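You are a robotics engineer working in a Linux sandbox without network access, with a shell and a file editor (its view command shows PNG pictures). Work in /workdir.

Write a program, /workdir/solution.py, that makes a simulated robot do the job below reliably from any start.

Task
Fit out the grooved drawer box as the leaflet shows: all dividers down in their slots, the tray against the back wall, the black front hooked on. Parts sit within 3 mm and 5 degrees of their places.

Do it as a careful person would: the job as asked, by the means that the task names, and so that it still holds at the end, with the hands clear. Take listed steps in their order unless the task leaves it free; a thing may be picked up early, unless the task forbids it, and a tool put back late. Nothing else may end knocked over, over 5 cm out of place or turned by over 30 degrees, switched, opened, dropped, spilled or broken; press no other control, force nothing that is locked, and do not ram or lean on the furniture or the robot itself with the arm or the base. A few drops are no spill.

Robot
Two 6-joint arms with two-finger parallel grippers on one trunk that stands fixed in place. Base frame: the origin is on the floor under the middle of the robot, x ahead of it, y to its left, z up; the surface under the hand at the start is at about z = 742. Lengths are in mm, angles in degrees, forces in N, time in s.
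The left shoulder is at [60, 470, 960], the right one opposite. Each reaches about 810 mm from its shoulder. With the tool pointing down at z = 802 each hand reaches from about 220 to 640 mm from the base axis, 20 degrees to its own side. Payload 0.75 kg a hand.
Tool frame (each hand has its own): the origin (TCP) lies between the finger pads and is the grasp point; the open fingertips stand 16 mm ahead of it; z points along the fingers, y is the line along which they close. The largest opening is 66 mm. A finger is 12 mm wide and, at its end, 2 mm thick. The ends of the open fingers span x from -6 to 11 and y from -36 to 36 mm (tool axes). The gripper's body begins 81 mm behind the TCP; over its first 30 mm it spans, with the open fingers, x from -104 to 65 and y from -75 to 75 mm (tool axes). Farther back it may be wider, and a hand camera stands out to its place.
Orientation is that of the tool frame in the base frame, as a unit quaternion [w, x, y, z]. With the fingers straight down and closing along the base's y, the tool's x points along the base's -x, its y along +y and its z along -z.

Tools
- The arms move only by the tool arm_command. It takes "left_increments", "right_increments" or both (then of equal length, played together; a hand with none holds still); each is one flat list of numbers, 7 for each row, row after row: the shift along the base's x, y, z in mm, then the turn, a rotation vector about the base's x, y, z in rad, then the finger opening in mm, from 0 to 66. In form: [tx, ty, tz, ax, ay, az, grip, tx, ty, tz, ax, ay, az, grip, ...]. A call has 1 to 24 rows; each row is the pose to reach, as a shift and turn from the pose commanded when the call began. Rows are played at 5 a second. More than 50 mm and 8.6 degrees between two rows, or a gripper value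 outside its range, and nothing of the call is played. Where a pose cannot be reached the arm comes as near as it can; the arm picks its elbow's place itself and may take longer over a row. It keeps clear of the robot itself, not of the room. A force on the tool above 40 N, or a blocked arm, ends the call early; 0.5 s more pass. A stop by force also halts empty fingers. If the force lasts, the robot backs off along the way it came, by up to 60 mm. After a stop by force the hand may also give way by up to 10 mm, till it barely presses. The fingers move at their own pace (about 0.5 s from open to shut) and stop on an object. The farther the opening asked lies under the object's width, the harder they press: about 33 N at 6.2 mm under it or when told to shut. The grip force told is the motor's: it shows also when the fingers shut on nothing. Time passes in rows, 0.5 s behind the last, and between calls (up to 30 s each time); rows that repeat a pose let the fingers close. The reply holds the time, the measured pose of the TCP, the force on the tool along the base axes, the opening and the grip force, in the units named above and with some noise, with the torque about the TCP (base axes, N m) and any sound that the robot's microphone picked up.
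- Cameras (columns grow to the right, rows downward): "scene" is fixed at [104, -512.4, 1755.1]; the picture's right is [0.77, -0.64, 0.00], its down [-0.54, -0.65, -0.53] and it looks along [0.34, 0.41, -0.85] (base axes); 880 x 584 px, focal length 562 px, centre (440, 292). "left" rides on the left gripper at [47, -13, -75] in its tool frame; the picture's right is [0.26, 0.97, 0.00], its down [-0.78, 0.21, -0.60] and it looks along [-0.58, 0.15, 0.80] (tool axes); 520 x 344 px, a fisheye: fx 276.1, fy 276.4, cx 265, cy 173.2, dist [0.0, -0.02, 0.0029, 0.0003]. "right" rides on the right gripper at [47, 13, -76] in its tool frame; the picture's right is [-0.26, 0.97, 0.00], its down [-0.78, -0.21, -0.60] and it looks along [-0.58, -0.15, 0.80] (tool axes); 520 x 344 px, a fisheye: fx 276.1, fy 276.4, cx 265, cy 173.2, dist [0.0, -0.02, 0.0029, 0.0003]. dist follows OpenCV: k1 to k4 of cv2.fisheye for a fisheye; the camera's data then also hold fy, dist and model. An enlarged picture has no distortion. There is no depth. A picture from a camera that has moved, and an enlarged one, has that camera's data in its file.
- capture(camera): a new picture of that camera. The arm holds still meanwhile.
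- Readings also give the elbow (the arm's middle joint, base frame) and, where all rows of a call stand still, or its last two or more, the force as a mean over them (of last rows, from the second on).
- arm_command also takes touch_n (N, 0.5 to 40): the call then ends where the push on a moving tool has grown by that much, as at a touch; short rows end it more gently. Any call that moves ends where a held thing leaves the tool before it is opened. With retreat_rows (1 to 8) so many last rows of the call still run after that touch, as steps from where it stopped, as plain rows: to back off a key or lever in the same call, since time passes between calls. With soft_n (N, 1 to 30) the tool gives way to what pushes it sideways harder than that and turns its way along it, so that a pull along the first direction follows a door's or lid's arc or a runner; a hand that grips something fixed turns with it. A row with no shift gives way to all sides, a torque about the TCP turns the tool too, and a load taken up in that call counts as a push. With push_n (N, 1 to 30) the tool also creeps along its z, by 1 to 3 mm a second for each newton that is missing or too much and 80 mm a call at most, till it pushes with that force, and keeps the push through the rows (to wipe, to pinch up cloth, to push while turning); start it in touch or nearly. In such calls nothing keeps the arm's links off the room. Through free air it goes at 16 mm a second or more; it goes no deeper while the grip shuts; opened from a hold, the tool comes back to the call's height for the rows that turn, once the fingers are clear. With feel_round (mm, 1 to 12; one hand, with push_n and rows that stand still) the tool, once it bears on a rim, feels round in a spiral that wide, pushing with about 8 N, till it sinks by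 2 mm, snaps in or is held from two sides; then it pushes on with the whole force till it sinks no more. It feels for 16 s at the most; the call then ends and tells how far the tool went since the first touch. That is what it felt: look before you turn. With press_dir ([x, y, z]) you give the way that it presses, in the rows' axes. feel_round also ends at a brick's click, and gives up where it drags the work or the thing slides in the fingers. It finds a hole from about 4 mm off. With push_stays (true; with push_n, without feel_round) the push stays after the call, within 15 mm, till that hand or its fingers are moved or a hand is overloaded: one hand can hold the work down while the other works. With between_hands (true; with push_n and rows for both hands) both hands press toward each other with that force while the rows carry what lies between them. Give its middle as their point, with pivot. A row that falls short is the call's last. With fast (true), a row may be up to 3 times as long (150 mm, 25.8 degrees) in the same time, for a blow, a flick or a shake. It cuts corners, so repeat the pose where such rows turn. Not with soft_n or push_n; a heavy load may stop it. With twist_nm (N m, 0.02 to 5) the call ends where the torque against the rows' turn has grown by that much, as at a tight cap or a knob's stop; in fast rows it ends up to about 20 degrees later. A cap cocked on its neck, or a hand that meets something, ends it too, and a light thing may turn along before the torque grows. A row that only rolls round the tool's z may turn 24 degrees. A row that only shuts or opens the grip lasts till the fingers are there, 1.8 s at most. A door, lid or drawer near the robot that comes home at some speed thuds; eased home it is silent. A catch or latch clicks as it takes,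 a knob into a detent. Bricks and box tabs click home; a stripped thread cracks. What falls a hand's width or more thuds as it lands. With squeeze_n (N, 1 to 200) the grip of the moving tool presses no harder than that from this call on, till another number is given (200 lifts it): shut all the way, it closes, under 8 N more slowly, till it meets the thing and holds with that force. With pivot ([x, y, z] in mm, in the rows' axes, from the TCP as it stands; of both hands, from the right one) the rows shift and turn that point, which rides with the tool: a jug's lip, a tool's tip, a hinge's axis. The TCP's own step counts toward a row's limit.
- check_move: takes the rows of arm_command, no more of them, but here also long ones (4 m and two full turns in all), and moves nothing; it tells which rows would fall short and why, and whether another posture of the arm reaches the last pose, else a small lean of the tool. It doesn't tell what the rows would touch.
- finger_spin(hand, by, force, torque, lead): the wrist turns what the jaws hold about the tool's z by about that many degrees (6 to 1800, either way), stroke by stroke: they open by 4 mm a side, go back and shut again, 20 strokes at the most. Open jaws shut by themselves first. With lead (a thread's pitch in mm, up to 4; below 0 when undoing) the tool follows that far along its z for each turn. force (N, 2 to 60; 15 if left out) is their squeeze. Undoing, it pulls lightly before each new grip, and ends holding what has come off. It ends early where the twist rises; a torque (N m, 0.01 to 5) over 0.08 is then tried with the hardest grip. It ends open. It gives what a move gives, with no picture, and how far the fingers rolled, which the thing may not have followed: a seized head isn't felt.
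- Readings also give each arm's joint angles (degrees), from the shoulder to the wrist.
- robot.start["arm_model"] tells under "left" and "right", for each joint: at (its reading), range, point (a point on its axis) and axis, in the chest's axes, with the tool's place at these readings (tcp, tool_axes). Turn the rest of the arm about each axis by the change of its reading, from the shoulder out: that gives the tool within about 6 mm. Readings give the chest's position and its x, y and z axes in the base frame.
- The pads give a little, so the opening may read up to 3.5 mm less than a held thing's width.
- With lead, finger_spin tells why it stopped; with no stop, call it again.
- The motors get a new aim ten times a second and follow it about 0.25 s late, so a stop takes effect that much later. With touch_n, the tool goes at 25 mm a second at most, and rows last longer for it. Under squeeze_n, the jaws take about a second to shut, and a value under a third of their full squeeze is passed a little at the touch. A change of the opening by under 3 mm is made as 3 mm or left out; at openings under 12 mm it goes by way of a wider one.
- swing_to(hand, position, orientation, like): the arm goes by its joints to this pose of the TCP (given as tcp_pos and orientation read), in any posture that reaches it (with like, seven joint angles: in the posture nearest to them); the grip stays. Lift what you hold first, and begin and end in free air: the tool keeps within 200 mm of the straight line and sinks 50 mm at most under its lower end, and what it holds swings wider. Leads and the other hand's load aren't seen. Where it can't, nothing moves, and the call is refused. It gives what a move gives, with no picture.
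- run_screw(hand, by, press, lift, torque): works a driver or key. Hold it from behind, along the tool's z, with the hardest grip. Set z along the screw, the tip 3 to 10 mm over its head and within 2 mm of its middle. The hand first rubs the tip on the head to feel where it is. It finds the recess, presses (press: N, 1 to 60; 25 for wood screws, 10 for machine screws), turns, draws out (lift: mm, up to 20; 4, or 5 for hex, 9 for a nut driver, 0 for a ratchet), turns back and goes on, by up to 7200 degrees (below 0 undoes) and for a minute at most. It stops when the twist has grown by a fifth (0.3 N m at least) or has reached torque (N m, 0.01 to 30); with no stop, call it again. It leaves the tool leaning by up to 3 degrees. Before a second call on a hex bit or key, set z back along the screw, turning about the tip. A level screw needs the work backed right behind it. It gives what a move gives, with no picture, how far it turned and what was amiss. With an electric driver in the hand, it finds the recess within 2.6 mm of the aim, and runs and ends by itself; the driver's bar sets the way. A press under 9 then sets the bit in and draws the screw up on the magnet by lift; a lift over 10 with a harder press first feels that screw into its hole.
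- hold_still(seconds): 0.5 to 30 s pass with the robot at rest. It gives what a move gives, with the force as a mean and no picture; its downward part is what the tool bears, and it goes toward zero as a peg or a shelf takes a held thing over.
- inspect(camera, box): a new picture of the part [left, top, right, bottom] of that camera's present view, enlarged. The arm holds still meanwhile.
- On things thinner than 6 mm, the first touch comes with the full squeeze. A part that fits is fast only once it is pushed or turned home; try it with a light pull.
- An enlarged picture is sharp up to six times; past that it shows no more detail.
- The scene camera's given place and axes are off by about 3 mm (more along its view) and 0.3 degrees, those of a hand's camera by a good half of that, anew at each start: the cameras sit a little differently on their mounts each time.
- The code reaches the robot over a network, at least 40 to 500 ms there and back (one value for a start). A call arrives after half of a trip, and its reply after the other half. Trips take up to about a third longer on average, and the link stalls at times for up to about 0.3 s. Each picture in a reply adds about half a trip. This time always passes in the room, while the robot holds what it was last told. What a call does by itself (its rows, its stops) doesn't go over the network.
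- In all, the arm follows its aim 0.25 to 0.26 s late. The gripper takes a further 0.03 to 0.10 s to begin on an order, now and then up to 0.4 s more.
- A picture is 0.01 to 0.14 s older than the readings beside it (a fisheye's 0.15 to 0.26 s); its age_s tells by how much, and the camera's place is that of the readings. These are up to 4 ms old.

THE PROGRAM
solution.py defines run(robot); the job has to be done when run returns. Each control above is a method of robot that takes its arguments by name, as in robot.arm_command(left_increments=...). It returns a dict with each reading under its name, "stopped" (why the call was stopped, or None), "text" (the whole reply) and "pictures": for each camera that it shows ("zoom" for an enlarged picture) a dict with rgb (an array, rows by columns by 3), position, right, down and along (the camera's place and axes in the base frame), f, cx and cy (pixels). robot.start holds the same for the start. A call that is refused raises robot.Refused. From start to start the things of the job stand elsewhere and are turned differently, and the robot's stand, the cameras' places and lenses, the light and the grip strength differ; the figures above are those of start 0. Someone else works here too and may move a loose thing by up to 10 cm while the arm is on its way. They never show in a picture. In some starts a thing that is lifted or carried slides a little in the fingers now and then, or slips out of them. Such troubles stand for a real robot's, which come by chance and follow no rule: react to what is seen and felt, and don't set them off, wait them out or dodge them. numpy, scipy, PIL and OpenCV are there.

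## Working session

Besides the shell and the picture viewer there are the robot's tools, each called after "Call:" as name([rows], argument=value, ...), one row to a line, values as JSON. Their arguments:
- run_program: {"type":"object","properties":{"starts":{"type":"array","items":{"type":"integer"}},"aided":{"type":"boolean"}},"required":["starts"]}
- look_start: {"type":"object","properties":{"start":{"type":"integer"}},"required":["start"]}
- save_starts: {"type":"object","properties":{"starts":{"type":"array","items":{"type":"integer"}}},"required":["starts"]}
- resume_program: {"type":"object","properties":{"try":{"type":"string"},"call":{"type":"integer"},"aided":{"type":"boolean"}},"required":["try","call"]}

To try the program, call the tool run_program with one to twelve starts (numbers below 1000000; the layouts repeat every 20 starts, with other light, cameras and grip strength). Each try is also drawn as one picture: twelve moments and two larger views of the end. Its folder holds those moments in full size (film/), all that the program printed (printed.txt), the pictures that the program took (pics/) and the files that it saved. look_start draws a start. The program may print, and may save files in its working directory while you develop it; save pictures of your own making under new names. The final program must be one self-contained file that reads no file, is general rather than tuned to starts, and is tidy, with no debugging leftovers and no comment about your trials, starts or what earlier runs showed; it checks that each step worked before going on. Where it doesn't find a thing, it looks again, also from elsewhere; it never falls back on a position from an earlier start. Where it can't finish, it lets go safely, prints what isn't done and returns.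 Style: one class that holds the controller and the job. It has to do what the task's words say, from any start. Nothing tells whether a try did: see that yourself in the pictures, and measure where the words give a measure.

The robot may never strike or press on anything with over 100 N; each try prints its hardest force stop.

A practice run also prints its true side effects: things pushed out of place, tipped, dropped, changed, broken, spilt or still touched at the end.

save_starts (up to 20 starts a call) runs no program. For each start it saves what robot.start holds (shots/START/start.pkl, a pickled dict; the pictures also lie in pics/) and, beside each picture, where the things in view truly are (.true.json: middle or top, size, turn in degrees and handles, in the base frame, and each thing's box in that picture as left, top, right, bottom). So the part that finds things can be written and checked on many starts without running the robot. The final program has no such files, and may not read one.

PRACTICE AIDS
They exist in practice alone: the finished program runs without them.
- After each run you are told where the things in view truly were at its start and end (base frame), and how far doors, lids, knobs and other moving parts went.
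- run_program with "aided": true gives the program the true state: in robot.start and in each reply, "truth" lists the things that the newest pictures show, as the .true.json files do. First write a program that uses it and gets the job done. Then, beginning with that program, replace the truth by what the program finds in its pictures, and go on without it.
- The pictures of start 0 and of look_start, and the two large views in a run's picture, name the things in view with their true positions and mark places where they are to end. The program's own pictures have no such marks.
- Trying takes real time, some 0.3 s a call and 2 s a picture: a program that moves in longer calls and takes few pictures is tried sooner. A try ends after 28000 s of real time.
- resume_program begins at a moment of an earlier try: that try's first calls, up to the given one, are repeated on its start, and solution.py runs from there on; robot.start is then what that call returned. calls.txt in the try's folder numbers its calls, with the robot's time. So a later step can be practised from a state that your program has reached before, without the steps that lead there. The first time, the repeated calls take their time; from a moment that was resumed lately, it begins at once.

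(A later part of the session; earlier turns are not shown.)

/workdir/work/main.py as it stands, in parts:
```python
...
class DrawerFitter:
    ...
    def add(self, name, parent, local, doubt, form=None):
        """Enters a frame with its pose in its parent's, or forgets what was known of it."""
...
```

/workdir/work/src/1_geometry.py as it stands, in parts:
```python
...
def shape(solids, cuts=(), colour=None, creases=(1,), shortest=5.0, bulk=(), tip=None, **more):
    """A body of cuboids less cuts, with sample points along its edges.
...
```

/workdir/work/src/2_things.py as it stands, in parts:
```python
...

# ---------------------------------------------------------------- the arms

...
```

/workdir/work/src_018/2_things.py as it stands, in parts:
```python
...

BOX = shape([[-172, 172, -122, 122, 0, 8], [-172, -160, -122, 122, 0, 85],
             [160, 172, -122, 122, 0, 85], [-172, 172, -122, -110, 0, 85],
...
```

```bash
cd /workdir/work; python3 - <<'E'
old=open('src_018/2_things.py').read()
new=open('src/2_things.py').read()
blk=old[old.index('BOX = shape('):old.index('# ---------------------------------------------------------------- the arms')]
hdr='# ---------------------------------------------------------------- the arms'
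new=new.replace(hdr, blk+hdr)
open('src/2_things.py','w').write(new)
E
python3 dev.py; cat src/1_geometry.py src/2_things.py
```

```text
"""Fits out the grooved drawer box: dividers, tray, tray dividers and the hook-on front.

The parts are found by fitting their edges in enlarged pictures. One Kalman filter holds the
places of all things, the errors of the cameras and the errors of the arms' readings.
Lengths are in mm, angles in rad, poses are 4 x 4 matrices.
"""
from itertools import product
from types import SimpleNamespace as Record

import cv2
import numpy as np
from scipy.linalg import block_diag
from scipy.sparse import coo_matrix
from scipy.sparse.csgraph import dijkstra
from scipy.spatial.transform import Rotation

DEG = np.pi / 180


# ---------------------------------------------------------------- poses and solids

def shift(x=0.0, y=0.0, z=0.0):
    M = np.eye(4)
    M[:3, 3] = x, y, z
    return M


def turn(axis, angle):
    """Turn about the axis 0, 1 or 2; an array of angles gives an array of poses."""
    M = np.tile(np.eye(4), np.shape(angle) + (1, 1))
    a, b = (axis + 1) % 3, (axis + 2) % 3
    M[..., a, a] = M[..., b, b] = np.cos(angle)
    M[..., b, a] = np.sin(angle)
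    M[..., a, b] = -np.sin(angle)
    return M


def pose(rotation, position):
    M = shift(*position)
    M[:3, :3] = rotation
    return M


def inverse(M):
    return pose(M[:3, :3].T, -M[:3, :3].T @ M[:3, 3])


def carry(M, points):
    return points @ np.swapaxes(M[..., :3, :3], -1, -2) + M[..., None, :3, 3]


def motion(twist, about=(0.0, 0.0, 0.0)):
    """The move that shifts a point by twist[:3] and turns about it by twist[3:]."""
    R = Rotation.from_rotvec(twist[3:]).as_matrix()
    return pose(R, about - R @ about + twist[:3])


def difference(A, B):
    """Shift and rotation vector that take pose B to pose A."""
    return np.r_[A[:3, 3] - B[:3, 3], Rotation.from_matrix(A[:3, :3] @ B[:3, :3].T).as_rotvec()]


def between(A, B, share):
    return motion(difference(B, A) * share, A[:3, 3]) @ A


def adjoint(M):
    A = np.zeros((6, 6))
    A[:3, :3] = A[3:, 3:] = M[:3, :3]
    A[:3, 3:] = np.cross(M[:3, 3], M[:3, :3].T).T
    return A


def spread(x, y, z, about_x, about_y, about_z):
    """Covariance of a pose, from deviations in mm and degrees."""
    return np.diag(np.square([x, y, z, about_x * DEG, about_y * DEG, about_z * DEG]))


def unit(v):
    return v / (np.linalg.norm(v, axis=-1, keepdims=True) + 1e-12)


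def cuboids(rows):
    return np.array(rows, float).reshape(-1, 3, 2)


def corners(solids):
    return np.array([c for solid in solids for c in product(*solid)])


def blocks(solids, M, grow=0.0):
    """Cuboids at a pose, each as the 3 x 5 array [rotation into it | offset | half size]."""
    out = np.zeros((len(solids), 3, 5))
    out[:, :, :4] = inverse(M)[:3]
    out[:, :, 3] -= solids.mean(2)
    out[:, :, 4] = np.diff(solids)[..., 0] / 2 + grow
    return out


def within(points, solid):
    flat = points @ solid[:, :, :3].reshape(-1, 3).T
    return flat.reshape(points.shape[:-1] + (len(solid), 3)) + solid[:, :, 3]


def gap(points, solid):
    """Distance from each point to the nearest block, negative inside."""
    d = np.abs(within(points, solid)) - solid[:, :, 4]
    return (np.linalg.norm(np.maximum(d, 0), axis=-1) + np.minimum(d.max(-1), 0)).min(-1)


def hidden(eye, points, solid):
    p = within(points, solid)
    way = within(eye, solid) - p + 1e-9
    a, b = (-solid[:, :, 4] - p) / way, (solid[:, :, 4] - p) / way
    enter, leave = np.minimum(a, b).max(-1), np.maximum(a, b).min(-1)
    return ((leave > enter) & (leave > 0) & (enter < 1)).any(-1)


def relief(solid):
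    """The height of the blocks over the table, in cells of 2 mm."""
    heights = np.full((800, 500), TABLE, np.float32)
    tops = [(corners([np.c_[-block[:, 4], block[:, 4]]]) - block[:, 3]) @ block[:, :3] for block in solid]
    for points in sorted(tops, key=lambda points: points[:, 2].max()):
        hull = cv2.convexHull(np.int32(np.stack(cells_of(points)[::-1], -1)))
        cv2.fillConvexPoly(heights, hull, max(TABLE, float(points[:, 2].max())))
    return heights


def cells_of(points):
    x, y = np.moveaxis(np.rint(points[..., :2] / 2).astype(int), -1, 0)
    return np.clip(y + 400, 0, 799), np.clip(x, 0, 499)


def shape(solids, cuts=(), colour=None, creases=(1,), shortest=5.0, bulk=(), tip=None, **more):
    """A body of cuboids less cuts, with sample points along its edges.

    creases tells which edges count, by the quarters of space that are filled around them;
    bulk takes up room but has no straight edges; tip is one of the two points that go in first,
    if these are not the lower corners.
    """
    solids, cuts = cuboids(solids), cuboids(cuts)
    ticks = [np.unique(np.concatenate([solids, cuts])[:, a]) for a in range(3)]
    cells = np.stack(np.meshgrid(*[(t[1:] + t[:-1]) / 2 for t in ticks], indexing="ij"), -1)
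    inside = [((cells[..., None, :] > s[:, :, 0]) & (cells[..., None, :] < s[:, :, 1]))
              .all(-1).any(-1) for s in (solids, cuts)]
    filled = np.pad(inside[0] & ~inside[1], 1).astype(int)
    samples = [np.zeros((0, 7))]
    for a, b, c in (0, 1, 2), (1, 0, 2), (2, 0, 1):
        f = filled.transpose(a, b, c)
        crease = np.isin(f[:, 1:, 1:] + f[:, :-1, 1:] + f[:, 1:, :-1] + f[:, :-1, :-1], creases)
        for j, k in zip(*np.nonzero(crease.any(0))):
            for low, high in ticks[a][np.nonzero(np.diff(crease[:, j, k]))[0]].reshape(-1, 2):
                if high - low < shortest:
                    continue
                count = max(1, round((high - low - 4) / 8))
                pitch = (high - low - 4) / count
                rows = np.zeros((count, 7))
                rows[:, a] = low + 2 + (np.arange(count) + 0.5) * pitch
                rows[:, b], rows[:, c], rows[:, 3 + a] = ticks[b][j], ticks[c][k], pitch / 2
                rows[:, 6] = 1 / max(1, np.sqrt(count))
                samples.append(rows)
    tips = np.multiply(tip or (solids[:, 0].max(), 0, 0), [[-1, 1, 1], [1, 1, 1]])
    return Record(solids=np.concatenate([solids, cuboids(bulk)]), edges=np.concatenate(samples),
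                  colour=colour, height=solids[:, 2].max(), tips=tips, **more)


def carry_edges(M, edges):
    """Edge samples are rows of point, half the stretch of edge it stands for, and weight."""
    return np.c_[carry(M, edges[:, :3]), edges[:, 3:6] @ M[:3, :3].T, edges[:, 6]]


# ---------------------------------------------------------------- the things of the job

TABLE, MAT = 740.0, 742.0
TABLE_TOP = cuboids([0, 1500, -1500, 1500, 700, TABLE])
SEARCH_GRID = np.array(list(product(range(260, 741, 20), range(-680, 681, 20), [TABLE + 25])))
LANE = 110 / 3
HALF_TURN = turn(2, np.pi)
UP = np.array([0, 0, 1.0])
STRADDLE, LET_GO = 27, 14

# Mean and deviation of log brightness, log red/green and log green/blue, against the table's.
COLOURS = {"yellow": ([0.35, 0.06, 0.35], [0.35, 0.07, 0.12]),
           "brown": ([-0.2, 0.08, -0.08], [0.35, 0.06, 0.07]),
           "cream": ([0.8, -0.07, -0.03], [0.3, 0.08, 0.11]),
           "black": ([-0.85, -0.15, -0.32], [0.6, 0.07, 0.09])}


def slot(middle, width=7.0):
    return middle - width / 2, middle + width / 2


def holds(spots, depth, easy, thickness=6.0, side=0.0, way=UP):
    """Where the fingertips may take a part: along it, below its top and off its middle plane.

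    easy is the distance from the middle at which its weight begins to twist it in the fingers,
    and way is the side from which they come.
    """
    return Record(spots=spots, depth=depth, easy=easy, thickness=thickness, side=side, way=way,
                  opening=min(thickness + STRADDLE, 66))


BOX = shape([[-172, 172, -122, 122, 0, 8], [-172, -160, -122, 122, 0, 85],
             [160, 172, -122, 122, 0, 85], [-172, 172, -122, -110, 0, 85],
             [-172, 172, 110, 122, 0, 85]],
            [[-165, 165, *slot(y), 8, 85] for y in (-LANE, LANE)]
            + [[*slot(x), 0, 115, 8, 85] for x in (-96, 32, 96)]
            + [[*slot(x), -115, 0, 8, 85] for x in (-32, 32, 96)]
            + [[-172, -160, *slot(y, 22), 81, 85] for y in (-75, 75)],
            "yellow", creases=(1, 3), shortest=7.5, sided=True, holds=holds([], 20, 0, 12))
LONG = shape([[-164, 164, -3, 3, 0, 42]], [[*slot(x), -3, 3, 21, 42] for x in (-96, -32, 32, 96)],
             "brown", shortest=7.5, sided=False, entry=77,
             holds=holds([-76, -64, -52, -12, 0, 12, 52, 64, 76], 19, 70))
CROSS = shape([[-114, 114, -3, 3, 0, 42]], [[*slot(x), -3, 3, 0, 21] for x in (-LANE, LANE)],
              "cream", sided=False, entry=77,
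              holds=holds(range(-84, 85, 7), 19, 80))
SHORT = shape([[-73.5, 73.5, -3, 3, 0, 42]], [[*slot(-3.7), -3, 3, 0, 21]],
              "cream", sided=True, entry=77,
              holds=holds(range(-49, 50, 7), 19, 70))
TRAY = shape([[-108.5, 108.5, -55, 55, 0, 4], [-108.5, 108.5, -55, -47, 0, 30],
              [-108.5, 108.5, 47, 55, 0, 30], [-108.5, -101.5, -55, 55, 0, 30],
              [101.5, 108.5, -55, 55, 0, 30]], [[*slot(x), -51, 51, 4, 30] for x in (-35, 35)],
             "brown", creases=(1, 3), shortest=7.5, sided=False, entry=35,
             holds=holds([-16, -8, 0, 8, 16], 20, 30, 8, -51))
SMALL = shape([[-50.5, 50.5, -3, 3, 0, 26]], [], "cream", sided=False, entry=26,
              holds=holds(range(-21, 22, 7), 14, 40))
FRONT = shape([[-135, 135, -8.3, 8.3, 0, 115]]
              + [[*slot(x, 20.4), *rest] for x in (-75, 75)
                 for rest in ([8.3, 10.3, 82, 101.5], [8.3, 25.5, 79, 82], [22.5, 25.5, 64, 82])],
              [], "black", bulk=[-14, 14, -29, -8, 43, 71], tip=(75, 22.5, 64), sided=True, entry=19,
              holds=holds([-16, -8, 0, 8, 16], 22, 14, 18))
RACK = shape([[-68, -46, -125, 125, 0, 22], [46, 68, -125, 125, 0, 22]], creases=(), sided=False)
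STAND = shape([[-34, -20, -42, 42, 0, 15], [20, 34, -42, 42, 0, 15]], creases=(), sided=False)
REST = shape([[-130, 130, -30, 30, 0, 8], [-130, -108, -30, 30, 0, 28],
              [108, 130, -30, 30, 0, 28]], creases=(), sided=False)

HOLDERS = {"divider rack": RACK, "front holder": REST, "small holder": STAND}

# In the leaflet's order: shape, holder, place in the holder, what it goes into, its seat there.
ACROSS = turn(2, np.pi / 2)
PARTS = {name: Record(shape=form, holder=holder, stored=stored, host=host, seat=seat)
         for name, form, holder, stored, host, seat in [
    ("long divider 1", LONG, "divider rack", shift(0, -105, 8), "box", shift(0, -LANE, 8)),
    ("long divider 2", LONG, "divider rack", shift(0, -63, 8), "box", shift(0, LANE, 8)),
    ("cross divider 1", CROSS, "divider rack", shift(0, -21, 8), "box", shift(96, 0, 8) @ ACROSS),
    ("cross divider 2", CROSS, "divider rack", shift(0, 21, 8), "box", shift(32, 0, 8) @ ACROSS),
    ("short divider 1", SHORT, "divider rack", shift(0, 63, 8), "box",
     shift(-32, -40.4, 8) @ ACROSS.T),
    ("short divider 2", SHORT, "divider rack", shift(0, 105, 8), "box",
     shift(-96, 40.4, 8) @ ACROSS),
    ("tray", TRAY, None, None, "box", shift(105, 0, 50) @ ACROSS.T),
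    ("tray divider 1", SMALL, "small holder", shift(0, 22, 8), "tray", shift(-35, 0, 4) @ ACROSS),
    ("tray divider 2", SMALL, "small holder", shift(0, -22, 8), "tray", shift(35, 0, 4) @ ACROSS),
    ("front", FRONT, "front holder", shift(0, 0, 8), "box", shift(-181.6, 0, 2) @ ACROSS.T)]}


# ---------------------------------------------------------------- the arms

HANDS = "left", "right"
SHOULDER = {"left": np.array([60.0, 470, 960]), "right": np.array([60.0, -470, 960])}
ELBOW, FOREARM, WRIST = np.array([59.55, 0, 300]), 300.0, 199.8
FINGERTIP = shift(z=16)
DOWN = turn(1, np.pi)
REACH = 596.0
LOWEST = np.array([-165, -95, 5, -120, 12, -168]) * DEG
HIGHEST = np.array([165, 68, 170, 120, 123, 168]) * DEG
# How far each joint hangs off its command, and how far friction lets it trail to either side.
SAG = np.array([0, 1.1, 0.45, 0, 0, 0]) * DEG
FRICTION = np.array([0.17, 0.75, 0.35, 0.25, 0.25, 0.25]) * DEG
LEAST_STEP = np.array([0.06, 0.08, 0.07, 0.12, 0.1, 0.12]) * DEG

MOUNTING = cuboids([[-250, 180, -600, 600, 790, 835], [-20, 160, 370, 570, 835, 990],
                    [-20, 160, -570, -370, 835, 990]])
UPPER_ARM = cuboids([[-25, 25, -45, 45, -20, 70], [-18, 18, -18, 18, 70, 250],
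                     [-25, 90, -50, 50, 240, 330]])
LOWER_ARM = cuboids([[-25, 25, -50, 50, -25, 70], [-18, 18, -18, 18, 70, 150],
                     [-28, 28, -42, 42, 150, 322]])
GRIPPER = cuboids([[-34, 34, -36, 36, -210, -133], [-44, 16, -25, 25, -135, -99],
                   [-118, -40, -24, 24, -138, -92], [-24, 24, -76, 76, -103, -72]])
LENS = cuboids([20, 62, -26, 26, -94, -68])


def links(hand, q):
    """The poses behind each of the six joints."""
    steps = (shift(*SHOULDER[hand]) @ turn(2, q[0]), turn(1, q[1]), shift(*ELBOW) @ turn(1, q[2]),
             shift(z=FOREARM) @ turn(2, q[3]), turn(1, q[4]), turn(2, q[5]))
    out = [steps[0]]
    for step in steps[1:]:
        out.append(out[-1] @ step)
    return out


def forward(hand, q):
    return links(hand, q)[-1] @ shift(z=WRIST)


def wrist_of(M):
    return M[..., :3, 3] - WRIST * M[..., :3, 2]


def joints(hand, M):
    """Joint angles for tool poses; out of reach, the arm is stretched toward them."""
    w = wrist_of(M) - SHOULDER[hand]
    upper = np.linalg.norm(ELBOW)
    d = np.clip(np.linalg.norm(w, axis=-1), 20, upper + FOREARM - 1)
    kink = np.arctan2(ELBOW[0], ELBOW[2])
    waist = np.arctan2(w[..., 1], w[..., 0])
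    lean = (np.arctan2(np.hypot(w[..., 0], w[..., 1]), w[..., 2]) - kink
            - np.arccos((upper ** 2 + d ** 2 - FOREARM ** 2) / (2 * upper * d)))
    bend = kink + np.arccos((d ** 2 - upper ** 2 - FOREARM ** 2) / (2 * upper * FOREARM))
    W = turn(1, -lean - bend) @ turn(2, -waist) @ M
    return np.stack([waist, lean, bend, np.arctan2(W[..., 1, 2], W[..., 0, 2]),
                     np.arccos(np.clip(W[..., 2, 2], -1, 1)),
                     np.arctan2(W[..., 2, 1], -W[..., 2, 0])], -1)


def stretch_cost(distance):
    """Grows as the wrist comes near the end of its reach."""
    return np.where(distance < REACH, (np.maximum(distance - 555, 0) / 25) ** 2, np.inf)


def crowding(room):
    """Grows as a gap gets narrow."""
    return np.where(room > 2.5, (np.maximum(8 - room, 0) / 5) ** 2, np.inf)


def finger_size(back):
    """Half width, inner face and outer face of a finger, so far behind its tip."""
    return min(6 + 0.33 * back, 29), 0.09 * back, min(2 + 0.38 * back, 28)


def finger_solids(opening):
    rows = []
    for near, far in (0, 14), (14, 28), (28, 46), (46, 88):
        half, _, outer = finger_size(far)
        rows += [[-half, half, *sorted(side * (opening / 2 + np.array([0.09 * near, outer]))),
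                  16 - far, 16 - near] for side in (1, -1)]
    return cuboids(rows)


def hand_points(opening):
    points = []
    for back in 0, 6, 12, 18, 25, 32, 40, 52, 66:
        half, inner, outer = finger_size(back)
        points += [[x, side * (opening / 2 + y), 16 - back]
                   for x, y, side in product((-half, half), (inner, outer), (1, -1))]
    return np.concatenate([points, corners(GRIPPER), corners(LENS)])


def other_hand(hand):
    return HANDS[hand == "left"]


def raised(hand, tool, lift, reach):
    """The tool pose lifted, and drawn toward the shoulder till the wrist is within that reach."""
    w = wrist_of(tool) + [0, 0, lift] - SHOULDER[hand]
    out = np.hypot(w[0], w[1])
    share = min(1.0, np.sqrt(max(reach ** 2 - w[2] ** 2, 250 ** 2)) / out) if lift else 1.0
    return shift(*w[:2] * (share - 1), lift) @ tool


def workable(hand, tools):
    """Cost of tool poses for an arm; infinite beyond its reach or its joints' range."""
    q = joints(hand, tools)
    cost = stretch_cost(np.linalg.norm(wrist_of(tools) - SHOULDER[hand], axis=-1))
    return np.where(((q > LOWEST) & (q < HIGHEST)).all(-1), cost, np.inf)


def grips(spots, side, height, tilts):
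    """Tool poses that pinch an upright wall from above, leaning along it; with spot and lean."""
    rows = np.array(list(product(spots, np.multiply(tilts, DEG), (0, np.pi))))
    tools = turn(1, rows[:, 1]) @ DOWN @ turn(2, rows[:, 2]) @ inverse(FINGERTIP)
    tools[:, :3, 3] += rows[:, :1] * [1, 0, 0] + [0, side, height]
    return tools, rows[:, 0], rows[:, 1]


def pinches(form, slants=(0,)):
    """Every way to pinch a part: by its faces from any edge, or by its edges from either face.

    Each is a hold with its tool poses and their costs; slants roll the hand out of true.
    """
    hold, middle, end = form.holds, form.height / 2, form.solids[:, 0].max()
    kinds = [(turn(2, a), hold.spots, middle, hold.depth, hold.thickness) for a in (0, np.pi)[:1 + bool(hold.side)]]
    if not hold.side:
        kinds += [(turn(0, np.pi), hold.spots, middle, hold.depth, hold.thickness)]
        kinds += [(turn(1, a * DEG), [0], end, 25, hold.thickness) for a in (90, -90)]
    if not hold.side and form.height < 50:
        kinds += [(turn(0, a * DEG), hold.spots, 3, depth, form.height) for a in (90, -90) for depth in (5, 12)]
    found = []
    for (facing, spots, top, depth, thickness), slant in product(kinds, slants):
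        if not slant or thickness == hold.thickness:
            tools, _, lean = grips(spots, 0, -depth / 2, range(-40, 41, 20))
            place = shift(z=middle) @ facing @ shift(0, hold.side, top - depth / 2)
            slanted = place @ turn(0, slant * DEG)
            pinch = holds(spots, depth, hold.easy, thickness, way=slanted[:3, 2])
            pinch.grips, pinch.true = slanted @ tools, place @ tools
            reach = np.abs((pinch.true @ FINGERTIP)[:, 0, 3])
            pinch.costs = (reach / hold.easy) ** 2 + (lean / (35 * DEG)) ** 2 + (slant / 25) ** 2 + 4 / depth
            found.append(pinch)
    return found


def end_regions(form):
    """The corners of the spaces round a part's ends that are looked at closely; one if it is short."""
    (_, end), across, (_, top) = np.c_[corners(form.solids).min(0), corners(form.solids).max(0)]
    spans = [(-end - 20, 80 - end), (end - 80, end + 20)] if end > 80 else [(-end - 20, end + 20)]
    return [corners([[span, across + [-15, 15], (-20, top)]]) for span in spans]


def seat_in_box(name):
    plan = PARTS[name]
    return plan.seat if plan.host == "box" else PARTS[plan.host].seat @ plan.seat


def fitted_before(name):
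    """The box and the parts that go in before this one, as blocks in the box's frame."""
    earlier = list(PARTS)[:list(PARTS).index(name)]
    return np.concatenate([blocks(BOX.solids, np.eye(4))]
                          + [blocks(PARTS[part].shape.solids, seat_in_box(part)) for part in earlier])


def seat_room(name, tools):
    """For grips on a part, the room that the fingers have in its seat; none unless they come from above."""
    points = hand_points(PARTS[name].shape.holds.thickness + LET_GO)
    room = gap(carry(seat_in_box(name) @ tools, points), fitted_before(name)).min(1)
    return np.where((tools[:, 2, 2] < -0.45) & (np.abs(tools[:, 1, 1]) > 0.95), room, -99)


def ring(x_range, y_range):
    """Points all round a level rectangle."""
    points = np.array(list(product(*(np.linspace(*r, int(np.ptp(r) / 12) + 2) for r in (x_range, y_range)), [0])))
    return points[np.isin(points[:, 0], x_range) | np.isin(points[:, 1], y_range)]
```

```bash
cd /workdir/work; python3 - <<'E'
import ast
def names(p):
    t=ast.parse(open(p).read()); out=set()
    for n in t.body:
        if isinstance(n,(ast.FunctionDef,)): out.add(n.name)
        elif isinstance(n,ast.ClassDef):
            out.add(n.name)
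            for k in n.body:
                if isinstance(k,ast.FunctionDef): out.add(n.name+'.'+k.name)
        elif isinstance(n,ast.Assign):
            for x in n.targets:
                for y in ast.walk(x):
                    if isinstance(y,ast.Name): out.add(y.id)
    return out
a=names('/workdir/runs/021_start99/main.py'); b=names('main.py')
print('lost',a-b); print('new',b-a)
E
```

```text
lost {'DrawerFitter.recover'}
new {'seat_room', 'DrawerFitter.hand_over', 'DrawerFitter.seek', 'likeliest', 'relief', 'UP', 'DrawerFitter.surroundings', 'pinches', 'DrawerFitter.resting_poses', 'DrawerFitter.regrip', 'DrawerFitter.any_grip', 'DrawerFitter.grasp', 'DrawerFitter.onward_cost', 'cells_of', 'DrawerFitter.meeting', 'DrawerFitter.fitting_cost', 'FALLEN'}
```

```bash
cd /workdir/work; cat src/3_pictures.py src/4_state.py
```

```text
# ---------------------------------------------------------------- pictures

def camera_pose(picture):
    axes = np.array([picture["right"], picture["down"], picture["along"]]).T
    return pose(Rotation.from_matrix(axes).as_matrix(), picture["position"])


def lens_pixels(lens, local):
    """Pixels in a camera's own, unenlarged picture of points in its frame."""
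    side = np.hypot(local[:, 0], local[:, 1]) + 1e-9
    angle = np.arctan2(side, local[:, 2])
    if lens.get("dist") is None:
        radius = np.tan(np.minimum(angle, 1.4))
    else:
        radius = angle * np.polyval([*lens["dist"][::-1], 1], np.minimum(angle, 1.3) ** 2)
    return local[:, :2] * (lens["f"] * radius / side)[:, None] + [lens["cx"], lens["cy"]]


def in_frame(lens, local):
    u = lens_pixels(lens, local)
    return ((u > 2) & (u < np.array(lens["rgb"].shape[1::-1]) - 2)).all(-1)


def make_view(camera, picture, M):
    rgb = picture["rgb"]
    image = cv2.GaussianBlur(np.log(rgb.astype(np.float32) + 25), (0, 0), 0.9)
    angle, strength = gradients(image, 0.8)
    grain = np.median(strength)
    low = max(0.01, 2.2 * grain) * 1e4
    ridge = cv2.Canny((strength * np.cos(angle) * 1e4).astype(np.int16),
                      (strength * np.sin(angle) * 1e4).astype(np.int16),
                      low, 1.8 * low, L2gradient=True) > 0
    distance = [cv2.distanceTransform(
        np.uint8(~ridge | (np.abs(np.sin(angle - k * np.pi / 12)) > 0.26)), cv2.DIST_L2, 3)
        for k in range(12)]
    return Record(camera=camera, pose=M, rgb=rgb, image=image, distance=np.stack(distance),
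                  faint=max(0.012, 2 * grain), f=picture["f"], size=np.array(rgb.shape[1::-1]),
                  centre=np.array([picture["cx"], picture["cy"]]) - 0.5)


def gradients(image, blur):
    gx, gy = (cv2.Sobel(image, cv2.CV_32F, *order) / 8 for order in ((1, 0), (0, 1)))
    xx, yy, xy = (cv2.GaussianBlur(a.sum(-1), (0, 0), blur) for a in (gx * gx, gy * gy, gx * gy))
    return np.arctan2(2 * xy, xx - yy) / 2, np.sqrt(np.hypot(xx - yy, 2 * xy))


def pixels(view, points):
    local = (points - view.pose[:3, 3]) @ view.pose[:3, :3]
    return local[..., :2] / np.maximum(local[..., 2:], 1) * view.f + view.centre


def in_picture(view, u, border=0):
    return ((u >= border) & (u <= view.size - 1 - border)).all(-1)


def edge_slopes(eye, edges, about):
    """How far a twist about a point moves each edge sample across its line of sight."""
    normal = unit(np.cross(edges[:, 3:6], edges[:, :3] - eye))
    return np.c_[normal, np.cross(edges[:, :3] - about, normal)]


def edge_pixels(view, edges):
    """Pixel, half stretch, normal and pixels per mm of each edge sample."""
    points, stretch = edges[:, :3], edges[:, 3:6]
    u = pixels(view, points)
    along = pixels(view, points + stretch) - u
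    normal = unit(along[:, ::-1] * [-1, 1])
    across = pixels(view, points + edge_slopes(view.pose[:3, 3], edges, 0)[:, :3]) - u
    scale = (across * normal).sum(1)
    return u, along, normal * np.sign(scale)[:, None], np.abs(scale) + 1e-6


def edge_offsets(view, edges, slack):
    """For each sample the offset in mm of the best edge near it, its worth, and the tolerance."""
    u, along, normal, scale = edge_pixels(view, edges)
    tolerance = np.maximum(1.0, 0.4 * scale)
    reach = int(2.5 * slack * np.median(tolerance)) + 3
    steps = np.arange(-reach, reach + 1)
    grid = (u[:, None, None] + steps[:, None, None] * normal[:, None, None]
            + np.linspace(-0.85, 0.85, 7)[:, None] * along[:, None, None]).astype(np.float32)
    profile = cv2.remap(view.image, grid.reshape(len(u), -1, 2), None, cv2.INTER_LINEAR,
                        borderMode=cv2.BORDER_REPLICATE).reshape(len(u), -1, 7, 3).mean(2)
    slope = np.linalg.norm(profile[:, 2:] - profile[:, :-2], axis=-1) / 2
    a, b, c = slope[:, :-2], slope[:, 1:-1], slope[:, 2:]
    peak = (b > a) & (b >= c)
    offset = steps[2:-2] + peak * 0.5 * (a - c) / np.minimum(a - 2 * b + c, -1e-9)
    worth = (peak * b ** 2 / (b ** 2 + view.faint ** 2)
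             / (1 + (offset / (slack * tolerance[:, None])) ** 2) ** 2)
    best = np.arange(len(u)), worth.argmax(1)
    return offset[best] / scale, worth[best], tolerance / scale


def rough_fit(sights, about, prior, rng):
    """Random search, coarse to fine, for the twist that lays the samples on the pictures' edges.

    Each sight is a view with the edge samples that it should show.
    """
    root = 1.2 * np.linalg.cholesky(prior + 1e-12 * np.eye(6))
    probes, slopes = [], []
    for view, edges in sights:
        some = edges[rng.permutation(len(edges))[:220 // len(sights)]]
        _, _, normal, scale = edge_pixels(view, some)
        finest = max(1.2, 0.4 * np.median(scale))
        slopes.append(edge_slopes(view.pose[:3, 3], some, about) @ root * scale[:, None] / finest)
        probes.append(Record(view=view, arms=np.float32(some[:, :3] - about), finest=finest,
                             way=np.rint(np.arctan2(*normal.T[::-1]) / (np.pi / 12)).astype(int) % 12,
                             share=some[:, 6] * len(edges) / len(some)))
    slopes, share = np.concatenate(slopes), np.concatenate([probe.share for probe in probes])
    power, axes = np.linalg.eigh(slopes.T @ slopes / len(slopes))
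    swing = np.sqrt(np.maximum(power, 1e-9))
    if swing[-1] < 0.7:
        return np.zeros(6)

    def distances(z):
        twist = z @ root.T
        turns, out = Rotation.from_rotvec(twist[:, 3:]).as_matrix(), []
        for probe in probes:
            view, to_camera = probe.view, inverse(probe.view.pose)
            local = (probe.arms @ np.float32(to_camera[:3, :3] @ turns).swapaxes(1, 2)
                     + np.float32(carry(to_camera, about + twist[:, :3]))[:, None])
            u = np.rint(local[..., :2] / np.maximum(local[..., 2:], 1) * view.f + view.centre)
            x, y = np.clip(u, 0, view.size - 1).astype(int).transpose(2, 0, 1)
            out.append(np.where(in_picture(view, u), view.distance[probe.way, y, x], 99) / probe.finest)
        return np.concatenate(out, 1)

    def ranking(tolerance):
        return np.argsort(0.004 * (z * z).sum(1) - 1 / (1 + (d / tolerance) ** 2) @ share / share.sum())

    coarsest = max(1.5, 0.25 * np.cbrt(np.maximum(swing[-3:], 0.8).prod()))
    large = coarsest > 2
    z = rng.normal(size=(3000 if large else 600, 6))
    z[0] = 0
    d = distances(z)
    for k, tolerance in enumerate(np.geomspace(coarsest, 1, 14 if large else 7)):
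        keep = ranking(tolerance)[:max(8, int(60 * 0.82 ** k))]
        z, d = z[keep], d[keep]
        steps = rng.normal(size=(250, 6)) * rng.uniform(0.2, 1, (250, 1))
        fresh = z[rng.integers(len(z), size=250)] + steps * np.minimum(0.5, tolerance / swing) @ axes.T
        z, d = np.concatenate([z, fresh]), np.concatenate([d, distances(fresh)])
    return root @ z[ranking(1)[0]]


def fine_fit(sights, about, prior, twist):
    """Refines a twist; gives it with the information that each view holds and a score."""
    pull = np.linalg.inv(prior + 1e-12 * np.eye(6))
    for slack in 2.0, 1.4, 1.0, 1.0, 1.0:
        information, push, worths = [], -pull @ twist, []
        for view, edges in sights:
            moved = carry_edges(motion(twist, about), edges)
            offset, worth, tolerance = edge_offsets(view, moved, slack)
            slopes = edge_slopes(view.pose[:3, 3], moved, about + twist[:3])
            weighted = slopes.T * worth * edges[:, 6] / (0.7 * tolerance) ** 2
            information.append(weighted @ slopes)
            push += weighted @ offset
            worths.append(np.c_[worth, edges[:, 6]])
        step = np.linalg.solve(sum(information) + pull, push)
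        turned = Rotation.from_rotvec(step[3:]) * Rotation.from_rotvec(twist[3:])
        twist = np.r_[twist[:3] + step[:3], turned.as_rotvec()]
    worth, weight = np.concatenate(worths).T
    return Record(twist=twist, views=[view for view, _ in sights], information=information,
                  surprise=twist @ pull @ twist, count=len(worth), score=np.average(worth, weights=weight))


def likeliest(views, form, poses, rng):
    """Breeds from many poses of a shape the one whose edges lie best on those of the pictures."""
    edges, middle = form.edges[::1 + len(form.edges) // 100], shift(z=form.height / 2)
    length = form.solids[:, 0].max()
    for k, tolerance in enumerate(np.geomspace(5, 1, 10)):
        if k:
            steps = (rng.normal(size=(400, 6)) * rng.random((400, 1)) * tolerance
                     * [3, 1, 1, 3 / form.height, 1 / length, 1 / length])
            poses = np.concatenate([poses, poses[rng.integers(len(poses), size=400)] @ middle
                                    @ np.array([motion(step) for step in steps]) @ inverse(middle)])
        scores = np.zeros(len(poses))
        for view in views:
            u = pixels(view, carry(poses, edges[:, :3]))
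            along = pixels(view, carry(poses, edges[:, :3] + edges[:, 3:6])) - u
            way = np.rint(np.arctan2(along[..., 0], -along[..., 1]) / (np.pi / 12)).astype(int) % 12
            x, y = np.moveaxis(np.clip(np.rint(u), 0, view.size - 1).astype(int), -1, 0)
            scale = view.f / np.linalg.norm(poses[0, :3, 3] - view.pose[:3, 3])
            scores += in_picture(view, u) / (1 + (view.distance[way, y, x] / (tolerance * scale)) ** 2) @ edges[:, 6]
        poses = poses[np.argsort(-scores)[:int(100 * 0.75 ** k)]]
    return poses[0]


def plan_view(view, height, low, high, pitch):
    """The picture as seen from straight above, on the level plane at that height."""
    x, y = np.meshgrid(np.arange(low[0], high[0], pitch), np.arange(low[1], high[1], pitch))
    points = np.stack([x, y, np.full_like(x, height)], -1)
    u = pixels(view, points).astype(np.float32)
    blur = 0.4 * pitch * view.f / np.linalg.norm(points.mean((0, 1)) - view.pose[:3, 3])
    rgb = cv2.GaussianBlur(view.rgb.astype(np.float32), (0, 0), blur)
    return points, cv2.remap(rgb, u, None, cv2.INTER_LINEAR, borderMode=cv2.BORDER_REPLICATE)


def tones(rgb):
    r, g, b = np.moveaxis(np.log(rgb + 8), -1, 0)
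    return np.stack([g, r - g, g - b], -1)


def largest(mask):
    """The largest connected patch of a mask, without its fringe."""
    count, labels, stats, _ = cv2.connectedComponentsWithStats(cv2.erode(np.uint8(mask), np.ones((2, 2))))
    return labels == (1 + stats[1:, cv2.CC_STAT_AREA].argmax() if count > 1 else -1)


def sightings(view, pieces, base, low, high, shown):
    """The likeliest level places of a set of (shape, pose), by the edges and colour of its top.

    shown tells for a grid of points which of them the picture shows.
    """
    pitch = 2.5
    outline = np.concatenate([carry(M, corners(form.solids)) for form, M in pieces])
    top, radius = outline[:, 2].max(), int(np.hypot(*outline[:, :2].T).max() / pitch) + 3
    points, rgb = plan_view(view, base + top, np.subtract(low, radius * pitch),
                            np.add(high, radius * pitch), pitch)
    angle, strength = gradients(np.log(rgb + 25), 1.0)
    strength = strength / (strength + 0.04)
    colours = sorted({form.colour for form, _ in pieces})
    tone = tones(rgb) - view.table
    layers = [strength * np.cos(2 * angle), strength * np.sin(2 * angle)]
    for mean, deviation in (COLOURS[colour] for colour in colours):
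        layers.append(np.exp(-0.5 * (((tone - mean) / deviation) ** 2).sum(-1)))
    layers = np.float32(np.dstack(layers) * shown(points)[..., None])
    scores, yaws = [], np.arange(0, 360, 3) * DEG
    for yaw in yaws:
        pattern = np.zeros((len(colours) + 2, 2 * radius + 1, 2 * radius + 1), np.float32)
        count = 0
        for form, M in pieces:
            edges = carry_edges(turn(2, yaw) @ M, form.edges)
            edges = edges[edges[:, 2] > top - 2]
            x, y = np.rint(edges[:, :2].T / pitch + radius).astype(int)
            twice = 2 * np.arctan2(edges[:, 3], -edges[:, 4])
            np.add.at(pattern, (0, y, x), np.cos(twice))
            np.add.at(pattern, (1, y, x), np.sin(twice))
            count += len(edges)
            for solid in form.solids:
                face = carry(turn(2, yaw) @ M, corners([solid]))
                if face[:, 2].max() > top - 0.5:
                    hull = cv2.convexHull(np.int32(np.rint(face[:, :2] / pitch + radius)))
                    cv2.fillConvexPoly(pattern[2 + colours.index(form.colour)], hull, 1)
        pattern[:2] *= 1.5 / count
        pattern[2:] /= pattern[2:].sum()
        scores.append(cv2.matchTemplate(layers, np.dstack(pattern), cv2.TM_CCORR))
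    best, way = np.max(scores, 0), np.argmax(scores, 0)
    found = []
    for _ in range(3):
        row, column = np.unravel_index(best.argmax(), best.shape)
        place = shift(*points[row + radius, column + radius, :2], base)
        found.append((best[row, column], place @ turn(2, yaws[way[row, column]])))
        cv2.circle(best, (int(column), int(row)), 8, -1, -1)
    return found


# ---------------------------------------------------------------- the controller and the job

ARM_SLACK = spread(0.9, 0.9, 0.9, 0.25, 0.25, 0.25)
STANDING = spread(8, 8, 0.4, 0.15, 0.15, 3)
NUDGED = spread(1.5, 1.5, 0.1, 0.03, 0.03, 0.4)
MOVED = spread(45, 45, 0, 0, 0, 12)
PLAY = spread(1.5, 0.6, 0.2, 0.7, 0.1, 0.3)
CARRIED = spread(0.1, 0.05, 0.1, 0.05, 0.1, 0.05)
TOUCHED = spread(0.3, 0.15, 1.0, 0.4, 2.5, 0.2)
SLID = spread(7, 0.5, 7, 1.5, 12, 0.5)
ALONG = spread(8, 0.5, 0.3, 2, 0.3, 0.3)
FALLEN = spread(8, 2, 2, 8, 2, 2)
GRIPPED = spread(2.5, 1.5, 2.5, 2.5, 2.5, 1)
NOT_FOUND = shift(z=-1000)
WORTH_A_MOVE = 1.5
MAT_ROOM = 130.0  # how far the box may come toward the robot with its middle still on the mat
POOR_FIT, SURE_FIT = 0.35, 0.55


class DrawerFitter:
    """Looks, plans and moves. A RuntimeError from any step means that the job cannot go on."""

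    def __init__(self, robot):
        self.robot = robot
        self.rng = np.random.default_rng(0)
        self.frames, self.cov = {}, np.zeros((0, 0))
        self.arms, self.lenses = {}, {}
        self.done = []
        self.nearest = None
        self.misses, self.fallen = 0, False
        self.fixtures = blocks(np.concatenate([TABLE_TOP, MOUNTING]), np.eye(4))
        pictures = robot.start["pictures"]
        self.lenses["scene"] = pictures["scene"]
        self.add("scene", None, camera_pose(pictures["scene"]), spread(4, 4, 7, 0.35, 0.35, 0.35))
        for hand in HANDS:
            tool = self.read_tool(robot.start, hand)
            mount = inverse(tool) @ camera_pose(pictures[hand])
            self.arms[hand] = Record(q=joints(hand, tool), command=tool, adrift=True, onward=None,
                                     posture=robot.start[hand + "_joint angles"], grip=66.0,
                                     opening=66.0, sag=SAG.copy(), friction=FRICTION.copy())
            self.lenses[hand + " camera"] = pictures[hand]
            self.add(hand + " base", None, np.eye(4), spread(2, 2, 2, 0.08, 0.08, 0.1))
            self.add(hand + " joints", hand + " base", np.zeros(6),
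                     np.diag(np.square([0.8, 0.8, 1.0, 2.5, 2.5, 2.5]) * DEG ** 2))
            self.add(hand, hand + " joints", np.eye(4), ARM_SLACK)
            self.add(hand + " camera", hand, mount, spread(2, 2, 2, 0.25, 0.25, 0.25))
        for name, form in {"box": BOX, "tray": TRAY, **HOLDERS}.items():
            self.add(name, None, NOT_FOUND, STANDING, form)
        for name, plan in PARTS.items():
            if plan.holder:
                self.add(name, plan.holder, plan.stored, PLAY, plan.shape)
            self.frames[name].origin = plan.holder, self.frames[name].local

    # ------------------------------------------------------------ what is known

    def add(self, name, parent, local, doubt, form=None):
        """Enters a frame with its pose in its parent's, or forgets what was known of it."""
        if name not in self.frames:
            self.frames[name] = Record(at=slice(len(self.cov), len(self.cov) + 6), shape=form, side=0.0)
            self.cov = block_diag(self.cov, doubt)
        frame = self.frames[name]
        frame.parent, frame.local = parent, local
        self.cov[frame.at] = self.cov[:, frame.at] = 0
        self.cov[frame.at, frame.at] = doubt

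    def locate(self, name):
        """The pose of a frame, and the twist that each unknown gives it."""
        if name is None:
            return np.eye(4), np.zeros((6, len(self.cov)))
        frame = self.frames[name]
        M, J = self.locate(frame.parent)
        if frame.local.ndim == 2:
            M = M @ frame.local
            J[:, frame.at] = adjoint(M)
            return M, J
        hand = name.split()[0]
        chain = [M @ link for link in links(hand, self.arms[hand].q + frame.local)]
        J[:, frame.at] = np.transpose([adjoint(link)[:, 3 + axis]
                                       for link, axis in zip(chain, (2, 1, 1, 2, 1, 2))])
        return chain[-1] @ shift(z=WRIST), J

    def where(self, name):
        return self.locate(name)[0]

    def correct(self, change):
        for frame in self.frames.values():
            step = change[frame.at]
            frame.local = frame.local @ motion(step) if frame.local.ndim == 2 else frame.local + step

    def transform(self, name, rows):
        """Replaces a frame's unknowns by these combinations of all unknowns."""
        A = np.eye(len(self.cov))
        A[self.frames[name].at] = rows
        self.cov = A @ self.cov @ A.T

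    def attach(self, name, parent, turned=np.eye(4)):
        """From now on the thing goes with another parent; its axes may be turned as well."""
        (M, J), (P, K) = self.locate(name), self.locate(parent)
        M = M @ turned
        self.transform(name, adjoint(inverse(M)) @ (J - K))
        self.frames[name].parent, self.frames[name].local = parent, inverse(P) @ M

    def turn_round(self, name):
        self.attach(name, self.frames[name].parent, HALF_TURN)
        self.frames[name].side *= -1

    def about_grip(self, name, doubt):
        """The doubt of a held thing is given at the fingertips, that of any other at its own foot."""
        frame = self.frames[name]
        if frame.parent not in HANDS:
            return doubt
        A = adjoint(inverse(frame.local) @ FINGERTIP)
        return A @ doubt @ A.T

    def loosen(self, name, doubt):
        at = self.frames[name].at
        self.cov[at, at] += self.about_grip(name, doubt)

    def things(self, without=()):
        return [name for name, frame in self.frames.items() if frame.shape and name not in without]

    def held(self, hand):
        return next((name for name in self.things() if self.frames[name].parent == hand), None)

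    def members(self, name):
        """A holder is seen by the parts that stand in it."""
        if name in HOLDERS:
            return [part for part in self.things() if self.frames[part].parent == name]
        return [name]

    def outline(self, names):
        return np.concatenate([carry(self.where(part), corners(self.frames[part].shape.solids))
                               for name in names for part in self.members(name)])

    def solids(self, names, grow=0.0):
        return np.concatenate([np.zeros((0, 3, 5))] + [
            blocks(self.frames[name].shape.solids, self.where(name), grow) for name in names])

    def arm_solids(self, hand, tool=None, grow=0.0, lens=True):
        tool = self.where(hand) if tool is None else tool
        chain = links(hand, joints(hand, tool))
        fingers = finger_solids(self.arms[hand].opening)
        return np.concatenate([blocks(UPPER_ARM, chain[1], grow), blocks(LOWER_ARM, chain[2], grow),
                               blocks(GRIPPER, tool, grow), blocks(LENS[:int(lens)], tool, grow),
                               blocks(fingers, tool, grow / 2)])

    def surroundings(self, without):
        return np.concatenate([self.fixtures, self.solids(self.things(without))])

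    def obstacles(self, hand):
        return np.concatenate([self.surroundings([self.held(hand)]), self.arm_solids(other_hand(hand), grow=15)])

    def clearance(self, hand, tools, solid, opening=None):
        """For each tool pose, the least gap from the arm and its load to these blocks."""
        points = hand_points(self.arms[hand].opening if opening is None else opening)
        load = self.held(hand)
        if load:
            frame = self.frames[load]
            points = np.concatenate([points, carry(frame.local, frame.shape.edges[::3, :3])])
        q = joints(hand, tools)
        forearm = (shift(*SHOULDER[hand]) @ turn(2, q[:, 0]) @ turn(1, q[:, 1]) @ shift(*ELBOW)
                   @ turn(1, q[:, 2]))
        points = np.concatenate([carry(tools, points), carry(forearm, corners(LOWER_ARM))], 1)
        return np.array([gap(row, solid).min() for row in points])
```

```bash
cd /workdir/work; cat src/5_motion.py; cat src/8_end.py
```

```text
    # ------------------------------------------------------------ moving

    @staticmethod
    def read_tool(reply, hand):
        w, x, y, z = reply[hand + "_orientation"]
        return pose(Rotation.from_quat([x, y, z, w]).as_matrix(), reply[hand + "_tcp_pos"])

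    def note(self, reply):
        """Takes in a reply's readings. The farther a hand went, the less its local error holds."""
        for hand, arm in self.arms.items():
            tool = self.read_tool(reply, hand)
            step = difference(tool, forward(hand, arm.q))
            arm.q, arm.opening = joints(hand, tool), reply[hand + "_opening"]
            arm.posture = reply[hand + "_joint angles"]
            keep = np.exp(-0.005 - np.linalg.norm(step[:3]) / 250 - np.linalg.norm(step[3:]) / 0.8)
            frame = self.frames[hand]
            frame.local = between(np.eye(4), frame.local, keep)
            self.transform(hand, keep * np.eye(len(self.cov))[frame.at])
            self.loosen(hand, (1 - keep ** 2) * ARM_SLACK)
        return not reply["stopped"]

    def rest(self, seconds=0.5):
        self.note(self.robot.hold_still(seconds=seconds))
        self.check_loads()

    def check_loads(self):
        """Fingers that have shut on a part have lost it: that interrupts the step at hand."""
        for hand, arm in self.arms.items():
            name = self.held(hand)
            if name and arm.opening < 2:
                self.attach(name, None)
                raise InterruptedError(hand)

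    def anchor(self, hand):
        """After a stop the commanded pose is unknown: sets it anew, where the hand is."""
        arm = self.arms[hand]
        arm.command = forward(hand, arm.q - arm.sag)
        x, y, z, w = Rotation.from_matrix(arm.command[:3, :3]).as_quat().tolist()
        try:
            arm.adrift = not self.note(self.robot.swing_to(
                hand=hand, position=arm.command[:3, 3].tolist(), orientation=[w, x, y, z], like=arm.posture))
        except self.robot.Refused:
            pass

    def play(self, rows):
        """Sends rows of commanded joint angles, equally many for each hand; False if stopped."""
        for first in range(0, len(next(iter(rows.values()))), 24):
            increments = {}
            for hand, path in rows.items():
                arm = self.arms[hand]
                tools = [forward(hand, q) for q in path[first:first + 24]]
                increments[hand + "_increments"] = [
                    float(v) for M in tools for v in (*difference(M, arm.command), arm.grip)]
                arm.command = tools[-1]
            if not self.note(self.robot.arm_command(**increments)):
                for hand in rows:
                    arm = self.arms[hand]
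                    arm.command, arm.adrift, arm.onward = forward(hand, arm.q - arm.sag), True, None
                self.rest()
                return False
            self.check_loads()
        return True

    def aim(self, hand, tools):
        """The joint readings at which the tool truly has these poses."""
        base, offsets, slack = (self.frames[hand + part].local for part in (" base", " joints", ""))
        return joints(hand, inverse(base) @ tools @ inverse(slack)) - offsets

    def follow(self, paths, learn=True, pause=True):
        """Goes through joint readings, leading each joint by its friction while it has to move.

        Without a pause, the joints stay under their lead, and the next path goes on from this one.
        """
        rows, ways = {}, {}
        for hand, path in paths.items():
            arm = self.arms[hand]
            if arm.adrift:
                self.anchor(hand)
            way, idle, rows[hand] = np.zeros(6), np.zeros(6), []
            last = arm.q if arm.onward is None else arm.onward
            for q in [*path, path[-1], path[-1]][:len(path) + 2 * pause]:
                moved = np.abs(q - last) > LEAST_STEP
                way, last = np.where(moved, np.sign(q - last), way), np.where(moved, q, last)
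                idle = (idle + 1) * ~moved
                rows[hand].append(q - arm.sag + way * arm.friction * (idle < 3))
            rows[hand].append(path[-1] - arm.sag if pause else rows[hand][-1])
            ways[hand], arm.onward = way, None if pause else path[-1]
        if not self.play(rows):
            return False
        for hand, way in ways.items() if learn else ():
            arm = self.arms[hand]
            short = (paths[hand][-1] - arm.q) * np.abs(way)
            usual = np.clip(short, -0.35 * DEG, 0.35 * DEG)
            arm.friction = np.clip(arm.friction + 0.15 * usual * way, 0.4 * FRICTION, 2 * FRICTION)
            arm.sag = np.clip(arm.sag - 0.2 * usual - 0.8 * (short - usual),
                              SAG - 2 * FRICTION, SAG + 2.5 * FRICTION)
        return True

    def glide(self, hand, goal, pace=8.0, learn=True):
        """Moves the tool straight to a pose, by so many mm a row."""
        start = self.where(hand)
        way = difference(goal, start)
        count = int(max(np.linalg.norm(way[:3]), 200 * np.linalg.norm(way[3:])) / pace) + 1
        tools = np.array([between(start, goal, k / count) for k in range(1, count + 1)])
        return self.follow({hand: self.aim(hand, tools)}, learn)

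    def settle(self, hand, goal, tolerance, points=FINGERTIP[None, :3, 3], tries=5):
        """Corrects in free air until points of the tool are that near their places, sideways."""
        for _ in range(tries):
            miss = np.abs(carry(self.where(hand), points) - carry(goal, points))
            if np.hypot(miss[:, 0], miss[:, 1]).max() < tolerance and miss[:, 2].max() < 2 * tolerance:
                return True
            self.glide(hand, goal)
        return False

    def jaws(self, hand, opening):
        arm = self.arms[hand]
        if abs(arm.grip - opening) >= 3:
            arm.grip = float(opening)
            self.play({hand: [joints(hand, arm.command)] * 3})
        return arm.opening

    def route(self, hand, goal):
        """The joint path to a pose that is short and keeps clear, and its least gap on the way."""
        start, solid, routes = self.where(hand), self.obstacles(hand), []
        for lift, reach in [(0, 600), *product((40, 80, 130, 200), (590, 520, 440))]:
            stops = [start, raised(hand, start, lift, reach), raised(hand, goal, lift, reach), goal]
            stops = self.aim(hand, np.array(stops))
            path = [stops[0]]
            for a, b in zip(stops, stops[1:]):
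                count = int(np.abs((b - a) * [18, 18, 12, 9, 9, 9]).sum() * 0.9) + 1
                path += [a + (b - a) * k / count for k in range(1, count + 1)]
            tools = np.array([self.frames[hand + " base"].local
                              @ forward(hand, q + self.frames[hand + " joints"].local) for q in path])
            gaps = self.clearance(hand, tools, solid)
            ends = np.minimum(*(np.linalg.norm(tools[:, :3, 3] - end[:3, 3], axis=1) * 0.5 + edge
                                for end, edge in ((start, gaps[0]), (goal, gaps[-1]))))
            lack = np.maximum(np.minimum(ends, 35) - gaps, 0).max()
            routes.append((len(path) + 3 * lack, lack, path[1:]))
            if lack == 0 and not lift:
                break
        return min(routes, key=lambda option: option[0])[1:]

    def travel(self, hand, goal, make_way=True):
        """Takes the hand through free air to a pose; an empty other hand makes way."""
        other = other_hand(hand)
        for _ in range(3):
            path = self.route(hand, goal)[1]
            gaps = self.clearance(hand, np.array([forward(hand, q) for q in path]), self.arm_solids(other))
            if make_way and self.arms[other].grip > 0 and min(gaps[-1], gaps.min() + max(43 - gaps[0], 0)) < 40:
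                self.travel(other, self.parking(other), make_way=False)
                path = self.route(hand, goal)[1]
            if self.follow({hand: path}, learn=False):
                if np.abs(self.arms[hand].q - path[-1]).max() < 4 * DEG:
                    return True
                self.arms[hand].adrift = True
        return False

    def parking(self, hand):
        """A pose off the table in which the arm hides the least from the scene camera."""
        out = np.sign(SHOULDER[hand][1])
        table = np.array(list(product(range(300, 701, 50), range(-600, 601, 60), [780.0])))
        options = []
        for waist, lean in product((-75, -45, 25, 55, 85), (-25, 10)):
            tool = forward(hand, np.array([out * waist, lean, 100 - lean, 0, 80, 0]) * DEG)
            tool = shift(z=1020 - tool[2, 3]) @ tool
            shade = hidden(self.where("scene")[:3, 3], table, self.arm_solids(hand, tool, 15)).sum()
            options.append((shade + (8 if waist < 0 else 0) + abs(waist - 40) / 30, tool))
        return min(options, key=lambda option: option[0])[1]

    def park(self, hand):
        self.travel(hand, self.parking(hand))


    # ------------------------------------------------------------ the job

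    def survey(self):
        for hand in HANDS:
            self.park(hand)
        self.find("box", "divider rack", "front holder", "tray", "small holder")
        self.find_leaflet()
        self.nearest = self.where("box")[0, 3] - MAT_ROOM

    def review(self):
        """Looks once more at the parts that can still be reached, and refits any that has shifted."""
        for name in "tray", "front":
            self.oversee(name, "right")
            if not self.is_seated(name):
                self.done.remove(name)
                self.place(name)

    def work(self):
        try:
            self.survey()
            for name in PARTS:
                self.place(name)
            self.review()
        except (RuntimeError, self.robot.Refused) as trouble:
            print(f"Stopped: {trouble}.")
        for hand in HANDS:
            if not self.held(hand):
                self.park(hand)
        missing = [name for name in PARTS if name not in self.done]
        print("Not fitted: " + ", ".join(missing) if missing else "All parts are fitted.")


def run(robot):
    DrawerFitter(robot).work()
```

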